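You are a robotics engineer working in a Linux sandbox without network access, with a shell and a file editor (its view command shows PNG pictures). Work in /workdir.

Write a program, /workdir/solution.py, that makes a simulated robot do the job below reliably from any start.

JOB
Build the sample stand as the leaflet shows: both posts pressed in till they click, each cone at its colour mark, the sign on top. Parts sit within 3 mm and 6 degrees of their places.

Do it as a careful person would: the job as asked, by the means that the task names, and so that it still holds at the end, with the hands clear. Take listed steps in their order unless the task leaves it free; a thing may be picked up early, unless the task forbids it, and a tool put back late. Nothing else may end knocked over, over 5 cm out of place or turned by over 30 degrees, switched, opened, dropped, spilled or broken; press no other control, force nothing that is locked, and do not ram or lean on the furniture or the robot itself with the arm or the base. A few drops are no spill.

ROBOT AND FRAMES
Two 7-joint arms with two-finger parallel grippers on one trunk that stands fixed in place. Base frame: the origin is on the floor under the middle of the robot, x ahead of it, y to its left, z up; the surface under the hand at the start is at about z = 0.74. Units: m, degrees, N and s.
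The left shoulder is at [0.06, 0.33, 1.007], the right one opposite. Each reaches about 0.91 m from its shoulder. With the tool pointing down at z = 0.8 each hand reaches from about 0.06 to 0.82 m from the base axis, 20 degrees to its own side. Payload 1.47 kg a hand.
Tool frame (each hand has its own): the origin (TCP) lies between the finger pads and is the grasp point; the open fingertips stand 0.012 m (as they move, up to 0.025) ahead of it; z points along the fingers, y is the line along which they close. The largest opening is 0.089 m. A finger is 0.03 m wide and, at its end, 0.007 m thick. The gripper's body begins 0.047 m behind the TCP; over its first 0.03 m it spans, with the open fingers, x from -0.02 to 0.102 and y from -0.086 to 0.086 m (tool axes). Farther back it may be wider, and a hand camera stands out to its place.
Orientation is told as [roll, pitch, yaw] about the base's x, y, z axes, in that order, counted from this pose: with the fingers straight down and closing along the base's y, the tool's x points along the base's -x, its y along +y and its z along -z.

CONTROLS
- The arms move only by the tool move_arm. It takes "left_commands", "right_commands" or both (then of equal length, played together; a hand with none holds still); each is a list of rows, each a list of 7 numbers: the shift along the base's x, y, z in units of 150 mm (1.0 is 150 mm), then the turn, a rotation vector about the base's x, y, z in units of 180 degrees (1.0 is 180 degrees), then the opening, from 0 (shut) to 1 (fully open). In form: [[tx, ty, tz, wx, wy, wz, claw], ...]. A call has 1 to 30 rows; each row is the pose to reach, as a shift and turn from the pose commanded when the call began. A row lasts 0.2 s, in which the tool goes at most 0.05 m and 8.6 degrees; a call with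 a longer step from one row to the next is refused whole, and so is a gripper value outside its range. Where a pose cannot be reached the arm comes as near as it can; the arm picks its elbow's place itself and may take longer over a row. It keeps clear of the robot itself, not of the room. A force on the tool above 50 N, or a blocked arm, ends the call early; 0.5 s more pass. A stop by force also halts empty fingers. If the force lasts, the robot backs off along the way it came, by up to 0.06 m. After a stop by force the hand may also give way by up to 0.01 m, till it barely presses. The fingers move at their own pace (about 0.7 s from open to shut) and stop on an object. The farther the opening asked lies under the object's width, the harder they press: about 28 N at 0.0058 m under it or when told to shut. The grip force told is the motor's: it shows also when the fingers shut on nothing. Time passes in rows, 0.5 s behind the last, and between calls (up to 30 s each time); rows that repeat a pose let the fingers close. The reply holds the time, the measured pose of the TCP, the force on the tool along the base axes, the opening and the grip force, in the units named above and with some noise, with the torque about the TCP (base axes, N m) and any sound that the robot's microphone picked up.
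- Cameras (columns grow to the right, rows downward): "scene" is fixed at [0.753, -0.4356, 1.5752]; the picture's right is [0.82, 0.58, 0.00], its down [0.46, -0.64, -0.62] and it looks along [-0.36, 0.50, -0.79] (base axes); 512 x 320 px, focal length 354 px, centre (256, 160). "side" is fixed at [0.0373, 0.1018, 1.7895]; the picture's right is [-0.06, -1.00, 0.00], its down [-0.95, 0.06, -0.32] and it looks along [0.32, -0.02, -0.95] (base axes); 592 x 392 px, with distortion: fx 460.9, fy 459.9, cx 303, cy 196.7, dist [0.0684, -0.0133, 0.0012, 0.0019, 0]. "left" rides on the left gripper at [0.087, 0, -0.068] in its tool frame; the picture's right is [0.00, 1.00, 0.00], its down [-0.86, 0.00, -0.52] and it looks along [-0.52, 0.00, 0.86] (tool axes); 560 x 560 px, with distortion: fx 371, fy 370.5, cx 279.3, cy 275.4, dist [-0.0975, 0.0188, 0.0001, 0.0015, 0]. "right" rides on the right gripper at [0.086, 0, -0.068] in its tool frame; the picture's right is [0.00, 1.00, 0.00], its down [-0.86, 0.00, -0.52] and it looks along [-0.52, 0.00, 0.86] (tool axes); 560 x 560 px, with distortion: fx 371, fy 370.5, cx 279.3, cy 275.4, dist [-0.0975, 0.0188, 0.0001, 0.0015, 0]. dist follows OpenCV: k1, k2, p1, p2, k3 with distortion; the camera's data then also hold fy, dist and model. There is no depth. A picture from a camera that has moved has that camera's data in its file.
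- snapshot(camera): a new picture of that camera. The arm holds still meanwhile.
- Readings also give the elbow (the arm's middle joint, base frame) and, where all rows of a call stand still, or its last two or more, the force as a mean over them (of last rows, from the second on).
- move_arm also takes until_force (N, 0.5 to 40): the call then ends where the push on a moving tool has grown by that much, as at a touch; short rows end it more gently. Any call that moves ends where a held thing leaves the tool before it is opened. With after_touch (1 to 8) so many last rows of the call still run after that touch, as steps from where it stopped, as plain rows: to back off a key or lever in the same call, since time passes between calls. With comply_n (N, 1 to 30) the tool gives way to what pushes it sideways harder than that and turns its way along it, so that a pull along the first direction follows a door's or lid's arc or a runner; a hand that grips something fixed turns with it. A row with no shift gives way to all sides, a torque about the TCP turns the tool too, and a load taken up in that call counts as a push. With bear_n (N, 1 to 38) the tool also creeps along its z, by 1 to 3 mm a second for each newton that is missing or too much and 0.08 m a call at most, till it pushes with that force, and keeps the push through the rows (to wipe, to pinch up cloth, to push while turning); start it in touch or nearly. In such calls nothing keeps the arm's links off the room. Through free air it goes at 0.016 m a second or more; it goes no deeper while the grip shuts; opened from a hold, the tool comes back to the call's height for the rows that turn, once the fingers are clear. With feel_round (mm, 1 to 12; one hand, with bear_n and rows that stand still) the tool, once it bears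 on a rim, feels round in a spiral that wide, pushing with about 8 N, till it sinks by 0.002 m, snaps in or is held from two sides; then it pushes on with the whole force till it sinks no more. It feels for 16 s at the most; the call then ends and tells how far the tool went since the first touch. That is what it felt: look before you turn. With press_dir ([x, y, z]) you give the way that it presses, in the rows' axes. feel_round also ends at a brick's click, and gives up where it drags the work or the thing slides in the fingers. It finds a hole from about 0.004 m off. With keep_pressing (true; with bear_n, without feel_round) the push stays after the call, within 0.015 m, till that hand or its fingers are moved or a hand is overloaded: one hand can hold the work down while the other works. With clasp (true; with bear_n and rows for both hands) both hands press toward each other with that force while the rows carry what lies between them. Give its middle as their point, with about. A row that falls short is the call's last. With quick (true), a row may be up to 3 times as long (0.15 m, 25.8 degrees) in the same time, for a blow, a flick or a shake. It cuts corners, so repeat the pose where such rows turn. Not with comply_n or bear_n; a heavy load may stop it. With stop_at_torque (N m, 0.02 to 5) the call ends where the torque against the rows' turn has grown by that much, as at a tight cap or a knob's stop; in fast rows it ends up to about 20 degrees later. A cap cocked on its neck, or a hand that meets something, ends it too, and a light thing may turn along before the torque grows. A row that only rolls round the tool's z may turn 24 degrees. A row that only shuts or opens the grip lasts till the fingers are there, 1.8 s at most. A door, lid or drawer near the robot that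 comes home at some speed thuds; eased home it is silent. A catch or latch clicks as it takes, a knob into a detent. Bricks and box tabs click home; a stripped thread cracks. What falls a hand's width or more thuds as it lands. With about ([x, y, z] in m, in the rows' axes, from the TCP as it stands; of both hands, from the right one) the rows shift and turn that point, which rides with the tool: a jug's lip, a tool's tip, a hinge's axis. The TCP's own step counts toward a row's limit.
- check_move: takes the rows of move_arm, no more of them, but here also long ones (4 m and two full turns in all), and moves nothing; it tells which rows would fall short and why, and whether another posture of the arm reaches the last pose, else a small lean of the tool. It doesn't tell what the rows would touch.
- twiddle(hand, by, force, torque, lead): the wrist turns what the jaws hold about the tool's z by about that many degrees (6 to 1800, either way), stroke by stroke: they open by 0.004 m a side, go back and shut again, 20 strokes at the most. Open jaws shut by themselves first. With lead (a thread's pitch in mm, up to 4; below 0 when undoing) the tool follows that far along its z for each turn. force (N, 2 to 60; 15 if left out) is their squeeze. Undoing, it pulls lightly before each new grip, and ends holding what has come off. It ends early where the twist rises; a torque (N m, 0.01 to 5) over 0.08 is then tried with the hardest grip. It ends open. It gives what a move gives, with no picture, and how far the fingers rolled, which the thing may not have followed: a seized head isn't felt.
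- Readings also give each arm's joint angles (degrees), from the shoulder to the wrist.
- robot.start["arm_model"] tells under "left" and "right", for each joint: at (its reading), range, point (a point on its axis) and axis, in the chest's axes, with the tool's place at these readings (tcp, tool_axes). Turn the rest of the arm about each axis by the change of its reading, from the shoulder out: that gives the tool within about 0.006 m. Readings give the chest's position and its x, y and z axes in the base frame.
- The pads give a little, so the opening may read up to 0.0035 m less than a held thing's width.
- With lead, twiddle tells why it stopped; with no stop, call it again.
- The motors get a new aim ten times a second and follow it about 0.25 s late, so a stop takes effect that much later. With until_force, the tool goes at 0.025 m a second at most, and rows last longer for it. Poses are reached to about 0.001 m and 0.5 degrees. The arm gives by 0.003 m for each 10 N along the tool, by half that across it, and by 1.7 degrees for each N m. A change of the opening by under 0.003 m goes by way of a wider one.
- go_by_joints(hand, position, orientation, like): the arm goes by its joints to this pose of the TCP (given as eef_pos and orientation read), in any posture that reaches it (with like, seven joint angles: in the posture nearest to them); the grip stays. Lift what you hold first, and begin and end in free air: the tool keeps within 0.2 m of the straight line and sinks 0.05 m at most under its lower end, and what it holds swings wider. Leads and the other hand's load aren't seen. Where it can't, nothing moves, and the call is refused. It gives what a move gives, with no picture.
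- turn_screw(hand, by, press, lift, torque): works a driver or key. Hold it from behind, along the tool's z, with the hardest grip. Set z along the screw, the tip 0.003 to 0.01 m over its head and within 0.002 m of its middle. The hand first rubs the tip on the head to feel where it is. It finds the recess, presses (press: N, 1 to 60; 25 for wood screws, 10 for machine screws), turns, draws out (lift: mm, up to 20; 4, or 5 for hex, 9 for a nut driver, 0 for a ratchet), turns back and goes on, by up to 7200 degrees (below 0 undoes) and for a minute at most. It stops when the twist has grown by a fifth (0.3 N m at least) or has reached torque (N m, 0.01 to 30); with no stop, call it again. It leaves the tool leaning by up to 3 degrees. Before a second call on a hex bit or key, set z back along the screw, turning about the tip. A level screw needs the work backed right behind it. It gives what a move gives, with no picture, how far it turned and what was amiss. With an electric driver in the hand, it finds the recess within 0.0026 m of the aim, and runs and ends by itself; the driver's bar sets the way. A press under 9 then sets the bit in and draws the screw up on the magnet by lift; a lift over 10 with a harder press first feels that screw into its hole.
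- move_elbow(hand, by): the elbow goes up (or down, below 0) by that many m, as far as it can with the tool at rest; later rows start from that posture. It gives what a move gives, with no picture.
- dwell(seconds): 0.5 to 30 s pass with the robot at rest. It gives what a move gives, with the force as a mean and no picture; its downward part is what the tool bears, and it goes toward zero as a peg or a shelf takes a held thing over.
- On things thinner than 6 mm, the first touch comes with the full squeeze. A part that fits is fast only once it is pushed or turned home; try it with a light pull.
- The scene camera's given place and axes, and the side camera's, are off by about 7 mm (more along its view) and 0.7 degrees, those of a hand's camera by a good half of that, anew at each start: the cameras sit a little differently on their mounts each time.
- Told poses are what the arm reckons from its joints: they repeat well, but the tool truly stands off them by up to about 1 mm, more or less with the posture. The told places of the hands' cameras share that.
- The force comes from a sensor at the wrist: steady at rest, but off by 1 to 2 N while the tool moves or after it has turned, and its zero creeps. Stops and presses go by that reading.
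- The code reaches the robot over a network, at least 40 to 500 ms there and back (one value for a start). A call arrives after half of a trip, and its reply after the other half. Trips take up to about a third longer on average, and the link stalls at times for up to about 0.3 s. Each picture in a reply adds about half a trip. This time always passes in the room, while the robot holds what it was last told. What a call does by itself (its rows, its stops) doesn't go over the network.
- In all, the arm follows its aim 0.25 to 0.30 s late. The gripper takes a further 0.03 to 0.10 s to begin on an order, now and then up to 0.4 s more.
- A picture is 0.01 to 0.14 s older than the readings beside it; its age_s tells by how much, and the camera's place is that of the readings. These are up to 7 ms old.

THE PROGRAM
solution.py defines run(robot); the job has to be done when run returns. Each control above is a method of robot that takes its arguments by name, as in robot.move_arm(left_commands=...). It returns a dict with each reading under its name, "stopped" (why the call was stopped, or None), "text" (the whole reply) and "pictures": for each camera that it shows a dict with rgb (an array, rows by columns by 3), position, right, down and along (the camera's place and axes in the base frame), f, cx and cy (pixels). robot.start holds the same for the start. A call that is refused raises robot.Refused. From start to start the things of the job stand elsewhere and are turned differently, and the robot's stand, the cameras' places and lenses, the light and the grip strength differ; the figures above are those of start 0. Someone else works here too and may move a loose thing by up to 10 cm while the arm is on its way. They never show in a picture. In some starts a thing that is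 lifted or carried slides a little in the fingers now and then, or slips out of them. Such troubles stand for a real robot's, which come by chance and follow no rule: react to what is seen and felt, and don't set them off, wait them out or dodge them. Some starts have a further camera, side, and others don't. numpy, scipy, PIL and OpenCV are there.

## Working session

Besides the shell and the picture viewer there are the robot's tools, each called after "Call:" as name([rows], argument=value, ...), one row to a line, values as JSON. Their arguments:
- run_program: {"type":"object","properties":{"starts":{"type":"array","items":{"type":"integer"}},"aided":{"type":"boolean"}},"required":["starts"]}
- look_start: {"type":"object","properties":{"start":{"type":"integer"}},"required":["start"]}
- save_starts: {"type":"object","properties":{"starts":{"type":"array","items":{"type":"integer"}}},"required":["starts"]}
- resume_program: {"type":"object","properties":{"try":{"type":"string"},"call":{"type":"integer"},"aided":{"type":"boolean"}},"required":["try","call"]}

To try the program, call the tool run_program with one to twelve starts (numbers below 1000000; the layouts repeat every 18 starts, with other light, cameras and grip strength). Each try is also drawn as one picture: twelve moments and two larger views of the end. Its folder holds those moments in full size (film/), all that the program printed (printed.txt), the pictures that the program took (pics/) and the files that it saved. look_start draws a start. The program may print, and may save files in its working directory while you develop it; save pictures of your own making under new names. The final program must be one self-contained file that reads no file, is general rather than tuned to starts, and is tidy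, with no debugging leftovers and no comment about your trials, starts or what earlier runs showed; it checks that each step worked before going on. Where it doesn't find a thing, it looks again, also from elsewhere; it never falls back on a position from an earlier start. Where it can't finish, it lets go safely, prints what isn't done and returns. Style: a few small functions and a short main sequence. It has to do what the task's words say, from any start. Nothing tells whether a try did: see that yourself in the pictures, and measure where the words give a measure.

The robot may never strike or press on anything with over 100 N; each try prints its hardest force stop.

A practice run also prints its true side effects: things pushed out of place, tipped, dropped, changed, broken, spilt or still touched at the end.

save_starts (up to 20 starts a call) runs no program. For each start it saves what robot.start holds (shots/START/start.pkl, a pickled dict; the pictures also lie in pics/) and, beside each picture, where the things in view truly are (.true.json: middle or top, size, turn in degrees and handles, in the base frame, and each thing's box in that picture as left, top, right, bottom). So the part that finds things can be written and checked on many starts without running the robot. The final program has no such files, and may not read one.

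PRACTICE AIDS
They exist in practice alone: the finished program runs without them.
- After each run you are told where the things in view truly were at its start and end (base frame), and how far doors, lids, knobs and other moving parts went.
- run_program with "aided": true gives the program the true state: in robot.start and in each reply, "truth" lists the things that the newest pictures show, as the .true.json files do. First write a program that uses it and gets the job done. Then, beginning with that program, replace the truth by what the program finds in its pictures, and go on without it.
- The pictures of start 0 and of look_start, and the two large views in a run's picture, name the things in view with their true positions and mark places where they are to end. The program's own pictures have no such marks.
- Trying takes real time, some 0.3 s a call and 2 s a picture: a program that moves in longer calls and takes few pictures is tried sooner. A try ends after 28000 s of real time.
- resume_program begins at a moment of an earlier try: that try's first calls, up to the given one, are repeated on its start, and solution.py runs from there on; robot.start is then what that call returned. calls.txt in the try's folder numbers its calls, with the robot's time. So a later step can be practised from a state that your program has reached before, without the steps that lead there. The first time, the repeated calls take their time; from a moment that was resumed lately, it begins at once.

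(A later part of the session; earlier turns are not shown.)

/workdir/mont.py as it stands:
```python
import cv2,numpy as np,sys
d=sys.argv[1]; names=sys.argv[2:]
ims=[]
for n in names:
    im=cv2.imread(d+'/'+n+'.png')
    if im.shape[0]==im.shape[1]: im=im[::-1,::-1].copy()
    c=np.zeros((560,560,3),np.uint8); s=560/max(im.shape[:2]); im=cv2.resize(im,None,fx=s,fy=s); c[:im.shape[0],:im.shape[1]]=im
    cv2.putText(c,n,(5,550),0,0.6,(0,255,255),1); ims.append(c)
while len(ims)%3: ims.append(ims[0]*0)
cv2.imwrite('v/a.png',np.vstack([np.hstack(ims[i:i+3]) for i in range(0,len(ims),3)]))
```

Call:
run_program(starts=[0,3,8,13,16,17,2,9], aided=true)

```text
start 0: the program ran to its end; ended at 45 s after 24 calls; force stops 0; side effects: none; picture: runs/006_start0/film.png
truly, at the start (base frame, m): white hole plate middle [0.29, 0.26, 0.768], turned -90.0 degrees; red sample cone middle [0.444, -0.27, 0.761], turned -160.0 degrees; cream sample cone middle [0.415, -0.102, 0.802], turned 120.0 degrees; green sample cone middle [0.599, -0.086, 0.79], turned -110.0 degrees; header sign middle [0.279, -0.019, 0.778], turned 71.0 degrees; wooden post middle [0.405, 0.31, 0.835], turned -90.0 degrees; wooden post middle [0.495, 0.31, 0.835], turned -90.0 degrees; stand leaflet middle [0.724, 0.243, 0.873], turned -85.0 degrees; slate stand base middle [0.435, 0.12, 0.762], turned -90.0 degrees; sample kit board middle [0.405, 0.12, 0.754], turned -90.0 degrees; blue tape gun middle [0.399, 0.729, 0.769], turned 10.0 degrees
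truly, at the end (base frame, m): white hole plate middle [0.29, 0.26, 0.768], turned -90.0 degrees; red sample cone middle [0.444, -0.27, 0.761], turned -160.0 degrees; cream sample cone middle [0.415, -0.102, 0.802], turned 120.0 degrees; green sample cone middle [0.599, -0.086, 0.79], turned -110.0 degrees; header sign middle [0.279, -0.019, 0.778], turned 71.0 degrees; wooden post middle [0.405, 0.31, 0.835], turned -90.0 degrees; wooden post middle [0.495, 0.31, 0.835], turned -90.0 degrees; blue tape gun middle [0.399, 0.729, 0.769], turned 10.0 degrees
.1, 76.2, -146.9]
right_elbow: [0.1, -0.3038, 1.301]
chest position: [0.0, -0.0001, 1.007]
chest axes: [[1.0, 0.0, 0.0], [0.0, 1.0, 0.0], [0.0, 0.0, 1.0]] 6.450496673583984
clock: 9.1
left_eef_pos: [0.3796, 0.3999, 1.0802]
left_orientation: [0.0, -0.1, 45.1]
left_wrist_force: [-0.1, 0.2, 0.2]
left_ft_torque: [-0.03, 0.0, 0.0]
left_opening: 0.0888
left_finger_force: 0.2
left_joint angles: [-6.4, -29.6, -4.4, 125.8, -2.3, 83.6, -144.9]
left_elbow: [-0.039, 0.3229, 1.288]
right_eef_pos: [0.381, -0.3992, 1.0798]
right_orientation: [-0.2, 0.2, -44.8]
right_wrist_force: [0.6, 1.2, -0.8]
right_ft_torque: [-0.15, 0.07, 0.08]
right_opening: 0.0888
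right_finger_force: 0.1
right_joint angles: [-5.8, -29.0, -4.8, 125.4, -2.4, 83.8, -145.0]
right_elbow: [-0.0359, -0.325, 1.289]
chest position: [0.0, -0.0001, 1.007]
chest axes: [[1.0, 0.0, 0.0], [0.0, 1.0, 0.0], [0.0, 0.0, 1.0]] 2.73087215423584
11.5 left  to [0.42 0.15 1.08] err mm [ 0.1  0.4 -0.5] deg [-0.2  0.1 -0.1] F [0.0, 0.2, -0.1] T [-0.02, 0.0, 0.01] w 0.0888 0.0 []
14.9 left  to [0.45 0.2  1.06] err mm [0.6 0.  0.7] deg [ 0.   0.4 -0.2] F [-0.2, 0.4, 0.1] T [-0.06, -0.01, 0.0] w 0.0888 0.0 []
18.3 left  to [0.47 0.15 1.06] err mm [ 0.1 -0.4 -0.3] deg [ 0.3 -0.2  0.2] F [-0.2, 0.4, 0.4] T [-0.08, -0.01, -0.01] w 0.0888 0.2 []
21.6 left  to [0.42 0.27 1.08] err mm [-0.3  0.  -0.3] deg [-0.  -0.2  0. ] F [0.1, 0.5, 0.2] T [-0.07, 0.0, -0.01] w 0.0888 0.0 []
24.4 left  to [0.44 0.27 1.08] err mm [0.  0.5 0. ] deg [ 0.   0.1 -0. ] F [0.0, 0.3, 0.1] T [-0.04, -0.02, 0.01] w 0.0888 0.1 []
26.6 left  to [0.38 0.45 1.08] err mm [-0.3 -0.4  0. ] deg [0.3 0.  0. ] F [0.0, 0.2, 0.1] T [-0.04, -0.01, -0.01] w 0.0888 0.2 []
29.8 right  to [ 0.42 -0.15  1.08] err mm [-0.2 -1.5  0.8] deg [ 0.2 -0.  -0.2] F [0.6, 0.4, -0.9] T [-0.05, 0.11, 0.05] w 0.0888 0.2 []
33.0 right  to [ 0.45 -0.2   1.06] err mm [-0.9  0.1 -0.6] deg [-0.3  0.3  0.1] F [1.1, 2.2, -1.4] T [-0.21, 0.14, 0.19] w 0.0888 0.1 []
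36.4 right  to [ 0.47 -0.15  1.06] err mm [0.3 0.1 0. ] deg [-0.3 -0.4 -0.1] F [1.4, 2.7, -1.7] T [-0.29, 0.13, 0.14] w 0.0888 0.1 []
39.8 right  to [ 0.42 -0.27  1.08] err mm [0.2 0.2 0.1] deg [-0.2 -0.1 -0. ] F [0.9, 1.9, -0.9] T [-0.18, 0.1, 0.18] w 0.0888 0.0 []
42.6 right  to [ 0.44 -0.27  1.08] err mm [-0.3  0.  -0.7] deg [-0.2  0.2  0.1] F [0.5, 0.6, -0.6] T [-0.06, 0.09, 0.09] w 0.0888 0.0 []
44.8 right  to [ 0.38 -0.45  1.08] err mm [ 0.3 -0.5  0.7] deg [-0.1 -0.1  0.1] F [0.6, 1.5, -0.3] T [-0.18, 0.07, 0.07] w 0.0888 0.0 []

start 3: the program ran to its end; ended at 40 s after 24 calls; force stops 0; side effects: none; picture: runs/006_start3/film.png
truly, at the start (base frame, m): white hole plate middle [0.29, 0.21, 0.768], turned -90.0 degrees; red sample cone middle [0.473, -0.148, 0.802], turned 12.0 degrees; cream sample cone middle [0.385, -0.12, 0.802], turned -90.0 degrees; green sample cone middle [0.649, -0.121, 0.761], turned 93.0 degrees; header sign middle [0.309, -0.096, 0.778], turned 100.0 degrees; wooden post middle [0.405, 0.26, 0.835], turned -90.0 degrees; wooden post middle [0.495, 0.26, 0.835], turned -90.0 degrees; slate stand base middle [0.435, 0.07, 0.762], turned -90.0 degrees; sample kit board middle [0.405, 0.07, 0.754], turned -90.0 degrees
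truly, at the end (base frame, m): white hole plate middle [0.29, 0.21, 0.768], turned -90.0 degrees; red sample cone middle [0.473, -0.148, 0.802], turned 12.0 degrees; cream sample cone middle [0.385, -0.12, 0.802], turned -90.0 degrees; green sample cone middle [0.649, -0.121, 0.761], turned 93.0 degrees; header sign middle [0.309, -0.096, 0.778], turned 100.0 degrees; wooden post middle [0.405, 0.26, 0.835], turned -90.0 degrees; wooden post middle [0.495, 0.26, 0.835], turned -90.0 degrees; blue tape gun middle [0.399, 0.679, 0.769], turned 10.0 degrees
: [0.0541, -0.334, 1.3048]
chest position: [-0.0001, -0.0001, 1.0069]
chest axes: [[1.0, 0.0, 0.0], [0.0, 1.0, 0.0], [0.0, 0.0, 1.0]] 2.5068435668945312
clock: 5.0
left_eef_pos: [0.3801, 0.4004, 1.0804]
left_orientation: [-0.1, 0.0, 45.2]
left_wrist_force: [0.0, 0.1, 0.0]
left_ft_torque: [-0.03, -0.01, 0.0]
left_opening: 0.0887
left_finger_force: 0.1
left_joint angles: [-6.1, -29.4, -4.7, 125.6, -2.3, 83.6, -144.7]
left_elbow: [-0.0378, 0.3241, 1.2881]
right_eef_pos: [0.3808, -0.3995, 1.0798]
right_orientation: [0.0, -0.1, -44.8]
right_wrist_force: [-0.3, 0.3, -0.1]
right_ft_torque: [-0.04, -0.06, 0.0]
right_opening: 0.0887
right_finger_force: 0.0
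right_joint angles: [-5.8, -29.3, -4.7, 125.7, -2.4, 83.5, -144.8]
right_elbow: [-0.0381, -0.324, 1.2879]
chest position: [-0.0001, -0.0001, 1.0069]
chest axes: [[1.0, 0.0, 0.0], [0.0, 1.0, 0.0], [0.0, 0.0, 1.0]] 2.3568334579467773
7.5 left  to [0.42 0.15 1.08] err mm [-0.6 -0.6 -0.8] deg [-0.1 -0.  -0.2] F [0.1, 0.0, 0.0] T [0.0, 0.01, 0.0] w 0.0887 0.0 []
10.8 left  to [0.45 0.2  1.06] err mm [0.6 0.2 0.2] deg [-0.2  0.3 -0.3] F [0.0, 0.1, 0.0] T [-0.05, 0.01, 0.0] w 0.0887 0.0 []
14.2 left  to [0.47 0.15 1.06] err mm [ 0.5 -0.1  0.1] deg [ 0.2 -0.   0.2] F [0.0, 0.1, -0.1] T [-0.06, -0.01, -0.01] w 0.0887 0.2 []
17.6 left  to [0.42 0.27 1.08] err mm [-0.3 -0.1  0.7] deg [-0.1  0.2  0.1] F [-0.1, 0.1, 0.0] T [-0.04, -0.01, 0.0] w 0.0887 0.1 []
20.4 left  to [0.44 0.27 1.08] err mm [ 0.2  0.2 -0.5] deg [-0.1 -0.4 -0.2] F [0.0, 0.0, 0.0] T [-0.02, 0.0, 0.0] w 0.0887 0.0 []
22.6 left  to [0.38 0.45 1.08] err mm [-0.7  0.1  0.2] deg [ 0.1 -0.1  0.3] F [0.0, 0.0, 0.2] T [-0.01, 0.0, -0.01] w 0.0887 0.1 []
25.8 right  to [ 0.42 -0.15  1.08] err mm [-0.1 -1.5 -0.1] deg [-0.1  0.   0. ] F [0.0, 0.2, 0.3] T [-0.02, 0.0, 0.0] w 0.0887 0.2 []
29.2 right  to [ 0.45 -0.2   1.06] err mm [-0.7  0.   0. ] deg [-0.1 -0.1 -0.1] F [-0.7, 0.2, 0.1] T [-0.04, -0.11, -0.02] w 0.0887 0.0 []
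32.3 right  to [ 0.47 -0.15  1.06] err mm [-0.1  0.6  0.1] deg [ 0.1 -0.2  0.2] F [-1.0, 0.5, 0.0] T [-0.07, -0.16, -0.01] w 0.0887 0.1 []
35.5 right  to [ 0.42 -0.27  1.08] err mm [ 0.3 -0.4  0.5] deg [ 0.4 -0.1 -0.4] F [-0.8, 0.4, 0.2] T [-0.07, -0.11, -0.01] w 0.0887 0.0 []
38.3 right  to [ 0.44 -0.27  1.08] err mm [ 0.2  0.1 -0.2] deg [-0.1 -0.5  0.3] F [-0.2, 0.1, -0.1] T [-0.01, -0.04, 0.0] w 0.0887 0.0 []
40.5 right  to [ 0.38 -0.45  1.08] err mm [-1.   0.2 -0.4] deg [ 0.1 -0.1  0. ] F [-0.2, 0.1, 0.0] T [-0.02, -0.04, 0.0] w 0.0887 0.1 []

start 8: the program ran to its end; ended at 39 s after 24 calls; force stops 0; side effects: none; picture: runs/006_start8/film.png
truly, at the start (base frame, m): white hole plate middle [0.29, 0.11, 0.768], turned -90.0 degrees; red sample cone middle [0.478, -0.326, 0.802], turned 117.0 degrees; cream sample cone middle [0.385, -0.22, 0.802], turned -90.0 degrees; green sample cone middle [0.567, -0.23, 0.802], turned 143.0 degrees; header sign middle [0.304, -0.193, 0.778], turned -95.0 degrees; wooden post middle [0.405, 0.16, 0.835], turned -90.0 degrees; wooden post middle [0.495, 0.16, 0.835], turned -90.0 degrees; stand leaflet middle [0.755, -0.109, 0.873], turned -92.0 degrees; slate stand base middle [0.435, -0.03, 0.762], turned -90.0 degrees; sample kit board middle [0.405, -0.03, 0.754], turned -90.0 degrees
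truly, at the end (base frame, m): white hole plate middle [0.29, 0.11, 0.768], turned -90.0 degrees; red sample cone middle [0.478, -0.326, 0.802], turned 117.0 degrees; cream sample cone middle [0.385, -0.22, 0.802], turned -90.0 degrees; green sample cone middle [0.567, -0.23, 0.802], turned 143.0 degrees; header sign middle [0.304, -0.193, 0.778], turned -95.0 degrees; wooden post middle [0.405, 0.16, 0.835], turned -90.0 degrees; wooden post middle [0.495, 0.16, 0.835], turned -90.0 degrees; blue tape gun middle [0.399, 0.579, 0.769], turned 10.0 degrees; address label middle [0.58, 0.715, 0.815], turned -90.0 degrees
[0.225, -0.4591, 1.219]
chest position: [0.0001, 0.0001, 1.0069]
chest axes: [[1.0, 0.0001, 0.0], [-0.0001, 1.0, 0.0], [0.0, 0.0, 1.0]] 2.0190107822418213
clock: 4.7
left_eef_pos: [0.3801, 0.3997, 1.0798]
left_orientation: [0.1, 0.0, 45.0]
left_wrist_force: [-1.1, -0.9, 0.4]
left_ft_torque: [0.15, -0.15, 0.0]
left_opening: 0.0889
left_finger_force: 0.1
left_joint angles: [-5.8, -29.4, -4.8, 125.7, -2.5, 83.6, -144.7]
left_elbow: [-0.0382, 0.3239, 1.2879]
right_eef_pos: [0.3801, -0.3998, 1.0799]
right_orientation: [0.0, -0.3, -44.9]
right_wrist_force: [1.0, -0.3, 0.2]
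right_ft_torque: [-0.06, 0.14, 0.05]
right_opening: 0.0889
right_finger_force: 0.1
right_joint angles: [-5.9, -29.6, -4.7, 125.9, -2.5, 83.3, -144.8]
right_elbow: [-0.0389, -0.3242, 1.288]
chest position: [-0.0, 0.0001, 1.0069]
chest axes: [[1.0, -0.0002, 0.0], [0.0002, 1.0, 0.0], [0.0, 0.0, 1.0]] 2.596912145614624
7.0 left  to [0.42 0.15 1.08] err mm [ 0.  -0.3 -0.3] deg [-0.3  0.  -0. ] F [0.0, 0.2, -0.3] T [-0.03, 0.01, 0.01] w 0.0889 0.1 []
10.3 left  to [0.45 0.2  1.06] err mm [-0.2  0.8  0.6] deg [-0.1  0.4 -0.1] F [-2.7, -1.2, 0.9] T [0.21, -0.4, 0.08] w 0.0889 0.1 []
13.6 left  to [0.47 0.15 1.06] err mm [-0.5 -0.7 -0.3] deg [0.1 0.3 0. ] F [-3.5, -1.5, 1.3] T [0.23, -0.47, 0.05] w 0.0889 0.2 []
16.9 left  to [0.42 0.27 1.08] err mm [0.7 0.7 0.4] deg [ 0.  -0.1  0.2] F [-2.4, -1.4, 0.8] T [0.23, -0.36, 0.07] w 0.0889 0.1 []
19.7 left  to [0.44 0.27 1.08] err mm [-0.1  0.  -0.4] deg [ 0.2  0.1 -0. ] F [-0.5, -0.3, 0.3] T [0.06, -0.07, 0.0] w 0.0889 0.1 []
21.8 left  to [0.38 0.45 1.08] err mm [-0.6 -0.1 -0.3] deg [-0.2 -0.1 -0.1] F [-1.0, -0.7, 0.2] T [0.12, -0.15, 0.0] w 0.0889 0.1 []
24.2 right  to [ 0.42 -0.15  1.08] err mm [-0.3 -0.5 -0.3] deg [-0.   0.3 -0.2] F [0.4, -0.1, 0.2] T [-0.02, 0.04, 0.01] w 0.0889 0.2 []
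27.3 right  to [ 0.45 -0.2   1.06] err mm [-0.6  0.2  0.4] deg [-0.  -0.1 -0. ] F [1.3, 0.2, 0.3] T [-0.2, 0.18, 0.12] w 0.0889 0.0 []
30.4 right  to [ 0.47 -0.15  1.06] err mm [ 0.5  0.1 -0.2] deg [-0.   0.1 -0.2] F [2.0, 0.0, 0.2] T [-0.22, 0.28, 0.14] w 0.0889 0.0 []
33.7 right  to [ 0.42 -0.27  1.08] err mm [ 0.  -0.5  0.6] deg [ 0.  -0.2  0.3] F [1.5, -0.1, 0.3] T [-0.15, 0.22, 0.12] w 0.0889 0.1 []
36.5 right  to [ 0.44 -0.27  1.08] err mm [0.2 0.6 0. ] deg [ 0.1  0.2 -0. ] F [0.1, 0.3, -0.1] T [-0.11, 0.0, 0.02] w 0.0889 0.1 []
38.6 right  to [ 0.38 -0.45  1.08] err mm [-0.4 -0.8 -0.3] deg [-0.4  0.1 -0.1] F [0.7, -0.1, -0.1] T [-0.06, 0.09, 0.05] w 0.0889 0.1 []

start 13: the program ran to its end; ended at 44 s after 24 calls; force stops 0; side effects: none; picture: runs/006_start13/film.png
truly, at the start (base frame, m): white hole plate middle [0.34, 0.11, 0.768], turned -90.0 degrees; red sample cone middle [0.478, -0.376, 0.79], turned 76.0 degrees; cream sample cone middle [0.398, -0.28, 0.802], turned -104.0 degrees; green sample cone middle [0.616, -0.253, 0.802], turned -45.0 degrees; header sign middle [0.34, -0.18, 0.778], turned -90.0 degrees; wooden post middle [0.455, 0.16, 0.835], turned -90.0 degrees; wooden post middle [0.545, 0.16, 0.835], turned -90.0 degrees; slate stand base middle [0.485, -0.03, 0.762], turned -90.0 degrees; sample kit board middle [0.455, -0.03, 0.754], turned -90.0 degrees
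truly, at the end (base frame, m): white hole plate middle [0.34, 0.11, 0.768], turned -90.0 degrees; red sample cone middle [0.478, -0.376, 0.79], turned 76.0 degrees; cream sample cone middle [0.398, -0.28, 0.802], turned -104.0 degrees; green sample cone middle [0.616, -0.253, 0.802], turned -45.0 degrees; header sign middle [0.34, -0.18, 0.778], turned -90.0 degrees; wooden post middle [0.455, 0.16, 0.835], turned -90.0 degrees; wooden post middle [0.545, 0.16, 0.835], turned -90.0 degrees; blue tape gun middle [0.449, 0.579, 0.769], turned 10.0 degrees
ight_elbow: [0.0799, -0.5099, 1.2439]
chest position: [-0.0, -0.0, 1.0071]
chest axes: [[1.0, 0.0, 0.0], [0.0, 1.0, 0.0], [0.0, 0.0, 1.0]] 2.3157479763031006
clock: 5.7
left_eef_pos: [0.3802, 0.3994, 1.0802]
left_orientation: [0.0, -0.2, 45.0]
left_wrist_force: [0.3, 0.3, 0.2]
left_ft_torque: [-0.04, 0.03, 0.0]
left_opening: 0.0887
left_finger_force: 0.1
left_joint angles: [-5.6, -29.5, -4.9, 125.8, -2.5, 83.5, -144.6]
left_elbow: [-0.039, 0.325, 1.288]
right_eef_pos: [0.3798, -0.3998, 1.0794]
right_orientation: [-0.1, 0.1, -44.8]
right_wrist_force: [-0.1, -0.5, -0.2]
right_ft_torque: [0.06, -0.01, 0.01]
right_opening: 0.0887
right_finger_force: 0.2
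right_joint angles: [-5.8, -29.4, -4.8, 125.8, -2.4, 83.6, -144.9]
right_elbow: [-0.038, -0.3241, 1.2878]
chest position: [-0.0, -0.0, 1.0071]
chest axes: [[1.0, 0.0, 0.0], [0.0, 1.0, 0.0], [0.0, 0.0, 1.0]] 2.758166551589966
8.9 left  to [0.42 0.15 1.08] err mm [ 0.4  1.3 -0.5] deg [-0.   0.2  0. ] F [0.2, 0.3, 0.0] T [-0.04, 0.01, 0.01] w 0.0887 0.0 []
12.7 left  to [0.45 0.2  1.06] err mm [-0.3 -0.1  0. ] deg [ 0.   0.1 -0.1] F [0.5, 0.6, 0.5] T [-0.07, 0.05, -0.01] w 0.0887 0.1 []
16.4 left  to [0.47 0.15 1.06] err mm [ 0.2 -0.6  0.2] deg [0.  0.2 0.1] F [0.4, 0.7, 0.4] T [-0.1, 0.05, -0.02] w 0.0887 0.0 []
20.0 left  to [0.42 0.27 1.08] err mm [-0.6  0.6  0.4] deg [ 0.  -0.1  0.2] F [0.3, 0.3, 0.2] T [-0.01, 0.02, -0.01] w 0.0887 0.0 []
23.0 left  to [0.44 0.27 1.08] err mm [ 0.2 -0.6 -0.1] deg [ 0.   0.2 -0.3] F [0.1, 0.5, 0.1] T [-0.06, 0.01, 0.02] w 0.0887 0.0 []
25.4 left  to [0.38 0.45 1.08] err mm [-0.3  0.2  0. ] deg [-0.1 -0.3  0.2] F [0.2, 0.4, 0.0] T [-0.04, 0.02, -0.01] w 0.0887 0.1 []
28.0 right  to [ 0.42 -0.15  1.08] err mm [ 0.1 -0.2 -0.1] deg [ 0.1 -0.1 -0.1] F [-0.1, -0.4, -0.3] T [0.05, -0.01, -0.01] w 0.0887 0.0 []
31.5 right  to [ 0.45 -0.2   1.06] err mm [ 0.5 -0.6  0.2] deg [ 0.2  0.2 -0.1] F [-0.4, -0.5, -0.1] T [0.05, -0.06, -0.01] w 0.0887 0.1 []
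35.0 right  to [ 0.47 -0.15  1.06] err mm [-0.5  0.4 -0.1] deg [-0.2  0.3 -0. ] F [-0.4, -0.5, 0.5] T [0.05, -0.04, 0.02] w 0.0887 0.0 []
38.7 right  to [ 0.42 -0.27  1.08] err mm [0.1 0.4 0.2] deg [-0.  -0.1 -0.1] F [-0.3, -0.4, -0.3] T [0.05, -0.04, 0.0] w 0.0887 0.1 []
41.8 right  to [ 0.44 -0.27  1.08] err mm [-0.3 -0.2 -0.1] deg [-0.1  0.   0. ] F [-0.6, -0.3, -0.4] T [0.03, -0.07, -0.01] w 0.0887 0.0 []
44.2 right  to [ 0.38 -0.45  1.08] err mm [ 0.1 -0.4  0.1] deg [0.2 0.1 0.1] F [0.1, -0.2, -0.3] T [0.03, 0.03, 0.0] w 0.0887 0.0 []

start 16: the program ran to its end; ended at 38 s after 24 calls; force stops 0; side effects: none; picture: runs/006_start16/film.png
truly, at the start (base frame, m): white hole plate middle [0.29, 0.16, 0.768], turned -90.0 degrees; red sample cone middle [0.471, -0.322, 0.79], turned 57.0 degrees; cream sample cone middle [0.385, -0.17, 0.802], turned -90.0 degrees; green sample cone middle [0.644, -0.108, 0.761], turned 108.0 degrees; header sign middle [0.29, -0.13, 0.778], turned -90.0 degrees; wooden post middle [0.405, 0.21, 0.835], turned -90.0 degrees; wooden post middle [0.495, 0.21, 0.835], turned -90.0 degrees; slate stand base middle [0.435, 0.02, 0.762], turned -90.0 degrees; sample kit board middle [0.405, 0.02, 0.754], turned -90.0 degrees; stand leaflet middle [0.71, 0.132, 0.873], turned -87.0 degrees
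truly, at the end (base frame, m): white hole plate middle [0.29, 0.16, 0.768], turned -90.0 degrees; red sample cone middle [0.471, -0.322, 0.79], turned 57.0 degrees; cream sample cone middle [0.385, -0.17, 0.802], turned -90.0 degrees; green sample cone middle [0.644, -0.108, 0.761], turned 108.0 degrees; header sign middle [0.29, -0.13, 0.778], turned -90.0 degrees; wooden post middle [0.405, 0.21, 0.835], turned -90.0 degrees; wooden post middle [0.495, 0.21, 0.835], turned -90.0 degrees; blue tape gun middle [0.399, 0.629, 0.769], turned 10.0 degrees
.8]
right_elbow: [0.0942, -0.418, 1.2889]
chest position: [-0.0, 0.0001, 1.0069]
chest axes: [[1.0, 0.0001, 0.0], [-0.0001, 1.0, 0.0], [0.0, 0.0, 1.0]] 1.8986685276031494
clock: 4.4
left_eef_pos: [0.3798, 0.4, 1.0797]
left_orientation: [0.0, 0.0, 45.1]
left_wrist_force: [0.5, -0.2, 0.3]
left_ft_torque: [0.05, 0.04, -0.05]
left_opening: 0.0888
left_finger_force: 0.0
left_joint angles: [-6.0, -29.5, -4.7, 125.8, -2.3, 83.6, -144.8]
left_elbow: [-0.0391, 0.3239, 1.2882]
right_eef_pos: [0.3797, -0.3999, 1.0798]
right_orientation: [0.0, -0.2, -44.8]
right_wrist_force: [0.1, -0.6, -0.3]
right_ft_torque: [0.08, 0.02, 0.0]
right_opening: 0.0888
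right_finger_force: 0.0
right_joint angles: [-5.9, -29.6, -4.8, 125.9, -2.4, 83.5, -145.0]
right_elbow: [-0.0391, -0.3238, 1.288]
chest position: [-0.0, 0.0001, 1.0069]
chest axes: [[1.0, 0.0, 0.0], [0.0, 1.0, 0.0], [0.0, 0.0, 1.0]] 2.625539779663086
6.8 left  to [0.42 0.15 1.08] err mm [ 0.  -0.4  0. ] deg [-0.1  0.2  0. ] F [0.3, 0.0, -0.3] T [-0.01, 0.03, 0.0] w 0.0888 0.0 []
10.0 left  to [0.45 0.2  1.06] err mm [0.1 0.2 0.2] deg [0.2 0.2 0.1] F [-0.2, 0.1, 0.2] T [0.03, -0.11, -0.08] w 0.0888 0.1 []
13.2 left  to [0.47 0.15 1.06] err mm [0.  0.  0.1] deg [ 0.   0.2 -0.3] F [-0.1, 0.3, -0.1] T [0.01, -0.11, -0.14] w 0.0888 0.0 []
16.3 left  to [0.42 0.27 1.08] err mm [-0.1  0.4 -0.5] deg [-0.3 -0.2  0.1] F [0.0, -0.1, -0.1] T [0.04, -0.09, -0.09] w 0.0888 0.0 []
19.1 left  to [0.44 0.27 1.08] err mm [ 0.4 -0.3  0.4] deg [ 0.3  0.  -0.2] F [0.1, 0.4, -0.1] T [-0.07, 0.0, -0.01] w 0.0888 0.0 []
21.2 left  to [0.38 0.45 1.08] err mm [-0.3  0.1  0.5] deg [-0.1 -0.1 -0. ] F [0.4, 0.7, 0.0] T [-0.09, 0.02, -0.05] w 0.0888 0.1 []
23.6 right  to [ 0.42 -0.15  1.08] err mm [-0.5 -0.4  0. ] deg [ 0.1  0.3 -0.3] F [-0.1, -0.3, -0.2] T [0.05, 0.0, -0.01] w 0.0888 0.2 []
26.8 right  to [ 0.45 -0.2   1.06] err mm [0.5 0.  0.4] deg [0.1 0.  0.1] F [0.0, -1.2, -0.5] T [0.18, 0.02, -0.01] w 0.0888 0.0 []
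30.1 right  to [ 0.47 -0.15  1.06] err mm [ 0.1  0.  -0.3] deg [0.1 0.3 0.1] F [0.0, -1.7, -0.7] T [0.22, 0.0, 0.03] w 0.0888 0.1 []
33.3 right  to [ 0.42 -0.27  1.08] err mm [ 0.  -0.1  0.1] deg [ 0.1 -0.3 -0.6] F [0.2, -1.1, -0.7] T [0.15, 0.05, -0.01] w 0.0888 0.1 []
36.1 right  to [ 0.44 -0.27  1.08] err mm [0.  0.3 0. ] deg [-0.1 -0.   0.2] F [-0.1, -0.3, -0.4] T [0.04, 0.01, -0.02] w 0.0888 0.0 []
38.2 right  to [ 0.38 -0.45  1.08] err mm [-0.3 -0.3 -0.2] deg [0.  0.  0.3] F [0.4, -0.7, -0.7] T [0.09, 0.07, -0.01] w 0.0888 0.1 []

start 17: the program ran to its end; ended at 40 s after 24 calls; force stops 0; side effects: none; picture: runs/006_start17/film.png
truly, at the start (base frame, m): white hole plate middle [0.29, 0.16, 0.768], turned -90.0 degrees; red sample cone middle [0.465, -0.358, 0.761], turned -4.0 degrees; cream sample cone middle [0.443, -0.17, 0.802], turned -152.0 degrees; green sample cone middle [0.593, -0.208, 0.79], turned 94.0 degrees; header sign middle [0.29, -0.13, 0.778], turned -90.0 degrees; wooden post middle [0.405, 0.21, 0.835], turned -90.0 degrees; wooden post middle [0.495, 0.21, 0.835], turned -90.0 degrees; slate stand base middle [0.435, 0.02, 0.762], turned -90.0 degrees; sample kit board middle [0.405, 0.02, 0.754], turned -90.0 degrees; stand leaflet middle [0.751, 0.035, 0.873], turned -86.0 degrees
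truly, at the end (base frame, m): white hole plate middle [0.29, 0.16, 0.768], turned -90.0 degrees; red sample cone middle [0.465, -0.358, 0.761], turned -4.0 degrees; cream sample cone middle [0.443, -0.17, 0.802], turned -152.0 degrees; green sample cone middle [0.593, -0.208, 0.79], turned 94.0 degrees; header sign middle [0.29, -0.13, 0.778], turned -90.0 degrees; wooden post middle [0.405, 0.21, 0.835], turned -90.0 degrees; wooden post middle [0.495, 0.21, 0.835], turned -90.0 degrees; blue tape gun middle [0.399, 0.629, 0.769], turned 10.0 degrees
15.2, 80.2, -140.5]
right_elbow: [0.098, -0.3981, 1.294]
chest position: [-0.0, 0.0001, 1.0069]
chest axes: [[1.0, 0.0, 0.0], [0.0, 1.0, 0.0], [0.0, 0.0, 1.0]] 2.617311954498291
clock: 5.4
left_eef_pos: [0.3797, 0.3998, 1.0803]
left_orientation: [-0.2, -0.1, 44.8]
left_wrist_force: [-0.4, 0.2, 0.3]
left_ft_torque: [-0.05, -0.05, 0.0]
left_opening: 0.089
left_finger_force: 0.1
left_joint angles: [-5.9, -29.6, -4.9, 125.9, -2.3, 83.5, -145.0]
left_elbow: [-0.0392, 0.324, 1.2879]
right_eef_pos: [0.3799, -0.3997, 1.0798]
right_orientation: [0.1, 0.0, -45.0]
right_wrist_force: [0.1, 0.3, 0.1]
right_ft_torque: [-0.05, 0.0, 0.0]
right_opening: 0.089
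right_finger_force: 0.1
right_joint angles: [-5.8, -29.5, -5.0, 125.8, -2.3, 83.5, -144.9]
right_elbow: [-0.039, -0.3249, 1.2879]
chest position: [-0.0, 0.0001, 1.0069]
chest axes: [[1.0, -0.0001, 0.0], [0.0001, 1.0, 0.0], [0.0, 0.0, 1.0]] 2.754547595977783
7.8 left  to [0.42 0.15 1.08] err mm [ 0.2  0.1 -0.7] deg [0.3 0.2 0.2] F [-0.3, 0.1, 0.0] T [-0.01, -0.05, 0.01] w 0.089 0.0 []
11.0 left  to [0.45 0.2  1.06] err mm [0.1 0.7 0.5] deg [ 0.2  0.2 -0. ] F [-0.8, 0.3, 0.1] T [-0.05, -0.1, 0.02] w 0.089 0.1 []
14.4 left  to [0.47 0.15 1.06] err mm [ 0.5 -0.4 -0.2] deg [ 0.1 -0.4 -0.2] F [-0.8, 0.5, -0.1] T [-0.09, -0.11, 0.0] w 0.089 0.1 []
17.5 left  to [0.42 0.27 1.08] err mm [-0.4  0.2  0.2] deg [ 0.3 -0.2  0. ] F [-0.8, 0.5, -0.1] T [-0.08, -0.1, 0.02] w 0.089 0.0 []
20.4 left  to [0.44 0.27 1.08] err mm [ 0.  -0.6  0.3] deg [ 0.1  0.  -0. ] F [0.1, 0.2, -0.2] T [-0.04, 0.02, 0.0] w 0.089 0.0 []
22.5 left  to [0.38 0.45 1.08] err mm [-0.9  0.1 -0.7] deg [-0.1 -0.1  0.1] F [-0.1, 0.0, 0.0] T [-0.02, -0.02, 0.0] w 0.089 0.1 []
24.9 right  to [ 0.42 -0.15  1.08] err mm [0.1 0.1 0.4] deg [-0.2  0.1 -0.2] F [0.0, -0.2, 0.3] T [0.03, -0.01, 0.0] w 0.089 0.2 []
28.1 right  to [ 0.45 -0.2   1.06] err mm [ 0.1 -0.9  0. ] deg [-0.1  0.2  0. ] F [0.2, 0.7, 0.0] T [-0.09, 0.01, 0.0] w 0.089 0.1 []
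31.4 right  to [ 0.47 -0.15  1.06] err mm [-0.6  0.4 -0.1] deg [-0.2  0.1  0.4] F [0.2, 0.7, -0.1] T [-0.1, -0.01, -0.03] w 0.089 0.1 []
34.6 right  to [ 0.42 -0.27  1.08] err mm [0.5 0.1 0. ] deg [-0.  -0.3 -0.4] F [0.2, 0.5, 0.2] T [-0.07, 0.02, 0.0] w 0.089 0.1 []
37.4 right  to [ 0.44 -0.27  1.08] err mm [ 0.   0.4 -0.5] deg [-0.2 -0.  -0.1] F [0.0, 0.2, 0.1] T [-0.02, -0.01, 0.01] w 0.089 0.0 []
39.6 right  to [ 0.38 -0.45  1.08] err mm [-0.4 -0.4  0.6] deg [ 0.4  0.2 -0. ] F [0.2, 0.4, 0.1] T [-0.06, 0.01, 0.0] w 0.089 0.0 []

start 2: the program ran to its end; ended at 38 s after 24 calls; force stops 0; side effects: none; picture: runs/006_start2/film.png
truly, at the start (base frame, m): white hole plate middle [0.39, 0.26, 0.768], turned -90.0 degrees; red sample cone middle [0.54, -0.242, 0.79], turned 45.0 degrees; cream sample cone middle [0.468, -0.141, 0.802], turned -38.0 degrees; green sample cone middle [0.588, -0.12, 0.802], turned -153.0 degrees; header sign middle [0.39, -0.03, 0.778], turned -90.0 degrees; wooden post middle [0.505, 0.31, 0.835], turned -90.0 degrees; wooden post middle [0.595, 0.31, 0.835], turned -90.0 degrees; slate stand base middle [0.535, 0.12, 0.762], turned -90.0 degrees; sample kit board middle [0.505, 0.12, 0.754], turned -90.0 degrees; stand leaflet middle [0.803, 0.161, 0.873], turned -94.0 degrees
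truly, at the end (base frame, m): white hole plate middle [0.39, 0.26, 0.768], turned -90.0 degrees; red sample cone middle [0.54, -0.242, 0.79], turned 45.0 degrees; cream sample cone middle [0.468, -0.141, 0.802], turned -38.0 degrees; green sample cone middle [0.588, -0.12, 0.802], turned -153.0 degrees; header sign middle [0.39, -0.03, 0.778], turned -90.0 degrees; wooden post middle [0.505, 0.31, 0.835], turned -90.0 degrees; wooden post middle [0.595, 0.31, 0.835], turned -90.0 degrees; blue tape gun middle [0.499, 0.729, 0.769], turned 10.0 degrees
6.7, -149.9]
right_elbow: [0.1131, -0.3009, 1.2988]
chest position: [-0.0, -0.0001, 1.0069]
chest axes: [[1.0, 0.0, 0.0], [0.0, 1.0, 0.0], [0.0, 0.0, 1.0]] 2.358027219772339
clock: 3.9
left_eef_pos: [0.3798, 0.3998, 1.0797]
left_orientation: [-0.1, -0.2, 45.1]
left_wrist_force: [0.5, 0.0, -0.4]
left_ft_torque: [0.03, 0.08, 0.01]
left_opening: 0.0887
left_finger_force: 0.1
left_joint angles: [-6.1, -29.6, -4.6, 125.9, -2.4, 83.4, -144.8]
left_elbow: [-0.0393, 0.3241, 1.2879]
right_eef_pos: [0.3792, -0.4006, 1.0802]
right_orientation: [0.4, 0.2, -44.9]
right_wrist_force: [0.5, 0.0, 0.4]
right_ft_torque: [0.0, 0.08, -0.01]
right_opening: 0.0887
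right_finger_force: 0.1
right_joint angles: [-5.7, -29.6, -5.3, 125.8, -2.2, 83.6, -145.1]
right_elbow: [-0.0391, -0.325, 1.2881]
chest position: [-0.0, -0.0001, 1.0069]
chest axes: [[1.0, -0.0002, 0.0], [0.0002, 1.0, 0.0], [0.0, 0.0, 1.0]] 1.5085780620574951
6.3 left  to [0.42 0.15 1.08] err mm [ 0.2 -0.1  0.3] deg [-0.   0.2  0.1] F [0.1, 0.0, -0.1] T [-0.01, 0.02, 0.01] w 0.0887 0.1 []
9.5 left  to [0.45 0.2  1.06] err mm [-0.2  0.6 -0.6] deg [-0.1  0.2 -0.2] F [0.3, -0.3, -0.4] T [0.06, 0.03, 0.01] w 0.0887 0.1 []
12.9 left  to [0.47 0.15 1.06] err mm [ 0.1 -0.3  0.9] deg [ 0.3 -0.1  0.1] F [0.7, -0.3, -0.9] T [0.09, 0.06, 0.01] w 0.0887 0.0 []
16.3 left  to [0.42 0.27 1.08] err mm [ 0.2 -0.4  0. ] deg [ 0.3  0.1 -0.1] F [0.3, -0.2, -0.4] T [0.05, 0.04, 0.0] w 0.0887 0.1 []
19.1 left  to [0.44 0.27 1.08] err mm [-0.3  0.  -0.4] deg [ 0.  -0.   0.2] F [0.2, -0.1, -0.2] T [0.0, 0.04, 0.0] w 0.0887 0.0 []
21.3 left  to [0.38 0.45 1.08] err mm [0.  0.9 0.4] deg [-0.   0.3 -0. ] F [0.3, -0.2, -0.4] T [0.05, 0.04, 0.0] w 0.0887 0.1 []
23.8 right  to [ 0.42 -0.15  1.08] err mm [ 0.1  0.  -0.1] deg [ 0.1 -0.3 -0. ] F [0.3, -0.1, 0.2] T [0.01, 0.03, -0.01] w 0.0887 0.1 []
27.0 right  to [ 0.45 -0.2   1.06] err mm [0.1 0.  0.3] deg [ 0.3  0.3 -0. ] F [0.7, 0.1, 0.6] T [-0.03, 0.09, 0.0] w 0.0887 0.1 []
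30.1 right  to [ 0.47 -0.15  1.06] err mm [-0.1 -0.3 -0.1] deg [-0.4 -0.2  0. ] F [1.3, 0.0, 0.8] T [0.0, 0.18, -0.01] w 0.0887 0.1 []
33.3 right  to [ 0.42 -0.27  1.08] err mm [-0.7 -0.1 -0.4] deg [-0.4  0.1  0.2] F [0.8, 0.1, 0.4] T [-0.02, 0.11, 0.0] w 0.0887 0.0 []
36.2 right  to [ 0.44 -0.27  1.08] err mm [1.  0.6 0. ] deg [-0.   0.2 -0.1] F [0.3, -0.1, 0.1] T [0.02, 0.04, 0.0] w 0.0887 0.0 []
38.4 right  to [ 0.38 -0.45  1.08] err mm [-1.   0.1  0. ] deg [0.1 0.1 0.2] F [0.7, 0.0, 0.3] T [0.01, 0.1, 0.0] w 0.0887 0.0 []

start 9: the program ran to its end; ended at 44 s after 24 calls; force stops 0; side effects: none; picture: runs/006_start9/film.png
truly, at the start (base frame, m): white hole plate middle [0.29, 0.06, 0.768], turned -90.0 degrees; red sample cone middle [0.5, -0.456, 0.761], turned -163.0 degrees; cream sample cone middle [0.344, -0.283, 0.802], turned -71.0 degrees; green sample cone middle [0.546, -0.264, 0.802], turned -121.0 degrees; header sign middle [0.29, -0.23, 0.778], turned -90.0 degrees; wooden post middle [0.405, 0.11, 0.835], turned -90.0 degrees; wooden post middle [0.495, 0.11, 0.835], turned -90.0 degrees; slate stand base middle [0.435, -0.08, 0.762], turned -90.0 degrees; sample kit board middle [0.405, -0.08, 0.754], turned -90.0 degrees
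truly, at the end (base frame, m): white hole plate middle [0.29, 0.06, 0.768], turned -90.0 degrees; red sample cone middle [0.5, -0.456, 0.761], turned -163.0 degrees; cream sample cone middle [0.344, -0.283, 0.802], turned -71.0 degrees; green sample cone middle [0.546, -0.264, 0.802], turned -121.0 degrees; header sign middle [0.29, -0.23, 0.778], turned -90.0 degrees; wooden post middle [0.405, 0.11, 0.835], turned -90.0 degrees; wooden post middle [0.495, 0.11, 0.835], turned -90.0 degrees; blue tape gun middle [0.399, 0.529, 0.769], turned 10.0 degrees; address label middle [0.58, 0.665, 0.815], turned -90.0 degrees; label feeder middle [0.606, 0.665, 0.777], turned -90.0 degrees
ght_elbow: [0.002, -0.4899, 1.2509]
chest position: [0.0001, -0.0, 1.0069]
chest axes: [[1.0, 0.0, 0.0], [0.0, 1.0, 0.0], [0.0, 0.0, 1.0]] 2.3053066730499268
clock: 5.3
left_eef_pos: [0.3805, 0.3993, 1.0803]
left_orientation: [0.2, 0.1, 45.2]
left_wrist_force: [-1.8, 0.3, -0.1]
left_ft_torque: [-0.05, -0.27, 0.0]
left_opening: 0.0888
left_finger_force: 0.0
left_joint angles: [-5.7, -29.2, -4.8, 125.5, -2.5, 83.8, -144.5]
left_elbow: [-0.0369, 0.3251, 1.288]
right_eef_pos: [0.3801, -0.3999, 1.0797]
right_orientation: [0.0, 0.1, -44.9]
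right_wrist_force: [0.1, 0.4, -0.1]
right_ft_torque: [-0.1, 0.03, 0.01]
right_opening: 0.0888
right_finger_force: 0.0
right_joint angles: [-6.1, -29.3, -4.7, 125.7, -2.2, 83.6, -145.0]
right_elbow: [-0.0379, -0.324, 1.288]
chest position: [0.0001, -0.0, 1.0069]
chest axes: [[1.0, 0.0, 0.0], [0.0, 1.0, 0.0], [0.0, 0.0, 1.0]] 2.240053176879883
8.7 left  to [0.42 0.15 1.08] err mm [-0.7  1.1 -0.3] deg [ 0.1 -0.3  0.1] F [-0.9, 0.9, -0.1] T [-0.13, -0.13, 0.02] w 0.0888 0.1 []
12.2 left  to [0.45 0.2  1.06] err mm [ 0.5 -0.6 -0.1] deg [-0.2 -0.3 -0.2] F [-4.0, 0.4, -0.1] T [-0.05, -0.57, 0.11] w 0.0888 0.1 []
15.9 left  to [0.47 0.15 1.06] err mm [-0.3  0.4  0. ] deg [-0.1 -0.1 -0.1] F [-5.7, 0.2, 0.3] T [-0.02, -0.8, 0.03] w 0.0888 0.1 []
19.4 left  to [0.42 0.27 1.08] err mm [0.3 0.2 0. ] deg [-0.1  0.1  0.1] F [-3.9, 0.3, 0.2] T [-0.03, -0.55, 0.1] w 0.0888 0.0 []
22.3 left  to [0.44 0.27 1.08] err mm [-0.4 -0.5  0.6] deg [ 0.  -0.3  0. ] F [-1.5, 0.9, 0.2] T [-0.13, -0.22, 0.04] w 0.0888 0.1 []
24.8 left  to [0.38 0.45 1.08] err mm [-0.2  0.1 -0.9] deg [-0.1 -0.   0. ] F [-2.2, 0.2, -0.2] T [-0.02, -0.33, 0.0] w 0.0888 0.0 []
27.3 right  to [ 0.42 -0.15  1.08] err mm [-0.4  0.4  0. ] deg [-0.1  0.  -0.2] F [-0.4, 0.3, -0.5] T [-0.04, -0.05, 0.0] w 0.0888 0.0 []
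30.8 right  to [ 0.45 -0.2   1.06] err mm [ 0.3 -0.5  0.3] deg [0.2 0.  0.2] F [0.3, 0.8, -0.2] T [-0.19, 0.06, 0.02] w 0.0888 0.0 []
34.5 right  to [ 0.47 -0.15  1.06] err mm [ 0.3 -0.1 -0.5] deg [-0.3  0.2 -0.3] F [0.2, 0.7, -0.3] T [-0.2, 0.05, 0.0] w 0.0888 0.0 []
38.2 right  to [ 0.42 -0.27  1.08] err mm [-0.2  0.   0.3] deg [ 0.2  0.3 -0.1] F [-0.1, 0.8, -0.2] T [-0.17, 0.01, 0.01] w 0.0888 0.1 []
41.1 right  to [ 0.44 -0.27  1.08] err mm [0.1 0.3 0.1] deg [ 0.1 -0.3  0.2] F [0.0, 0.8, -0.3] T [-0.13, 0.02, 0.02] w 0.0888 0.0 []
43.7 right  to [ 0.38 -0.45  1.08] err mm [-0.9 -0.3 -0.1] deg [-0.   0.1  0.1] F [0.0, 0.3, -0.2] T [-0.08, 0.01, 0.01] w 0.0888 0.1 []
```

```bash
cd /workdir; ls . src runs; head -c 1800 runs/006_start3/printed.txt; python3 mont.py runs 006_start0/leftA 006_start0/rightA 006_start0/rightD 006_start13/leftD 006_start13/rightB 006_start16/rightA 006_start8/leftC 006_start9/rightD 006_start2/rightA
```

```text
.:
dv.py
lib0.py
m4.pkl
mont.py
pics
runs
shots
solution.py
src
start0
t1.py
t2.py
t3.py
tab.py
tl.py
v

runs:
002_start4
003_start4
004_start4
005_start4
006_start0
006_start13
006_start16
006_start17
006_start2
006_start3
006_start8
006_start9

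src:
a_geometry.py
b_vision.py
{'stopped': None, 'text': 'right hand would fall short: row 2, 3 (row 2: the arm is stretched; short by 0.093 m and 0.0 degrees; no clear posture reaches the last pose from here)', 'right hand would fall short': 'row 2, 3 (row 2: the arm is stretched; short by 0.093 m and 0.0 degrees; no clear posture reaches the last pose from here)', 'truth': [{'name': 'white hole plate', 'centre': [0.29, 0.21, 0.768], 'size': [0.248, 0.058, 0.008], 'yaw': -90.0, 'tilt': 0, 'foot_top_z': [0.764, 0.772]}, {'name': 'red sample cone', 'centre': [0.473, -0.148, 0.802], 'size': [0.054, 0.054, 0.1], 'yaw': 12.0, 'tilt': 0, 'foot_top_z': [0.752, 0.852]}, {'name': 'cream sample cone', 'centre': [0.385, -0.12, 0.802], 'size': [0.054, 0.054, 0.1], 'yaw': -90.0, 'tilt': 0, 'foot_top_z': [0.752, 0.852]}, {'name': 'green sample cone', 'centre': [0.649, -0.121, 0.761], 'size': [0.054, 0.054, 0.1], 'yaw': 93.0, 'tilt': 84, 'foot_top_z': [0.721, 0.802]}, {'name': 'header sign', 'centre': [0.309, -0.096, 0.778], 'size': [0.248, 0.022, 0.052], 'yaw': 100.0, 'tilt': 0, 'foot_top_z': [0.752, 0.804]}, {'name': 'wooden post', 'centre': [0.405, 0.26, 0.835], 'size': [0.022, 0.022, 0.163], 'yaw': -90.0, 'tilt': 0, 'foot_top_z': [0.754, 0.917]}, {'name': 'wooden post', 'centre': [0.495, 0.26, 0.835], 'size': [0.022, 0.022, 0.163], 'yaw': -90.0, 'tilt': 0, 'foot_top_z': [0.754, 0.917]}, {'name': 'slate stand base', 'centre': [0.435, 0.07, 0.762], 'size': [0.256, 0.08, 0.02], 'yaw': -90.0, 'tilt': 0, 'foot_top_z': [0.752, 0.772]}, {'name': 'sample kit board', 'centre': [0.405, 0.07, 0.754], 'size': [0.62, 0.34, 0.028], 'yaw': -90.0, 'tilt': 0, 'foot_top_z': [0.74, 0.768]}], 'pictures': {}}
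{'stopped': None, 'text': 'every row is in reach', 'every row is in reach': '', 'truth': [{'name': 'white hole plate', 'cen
```

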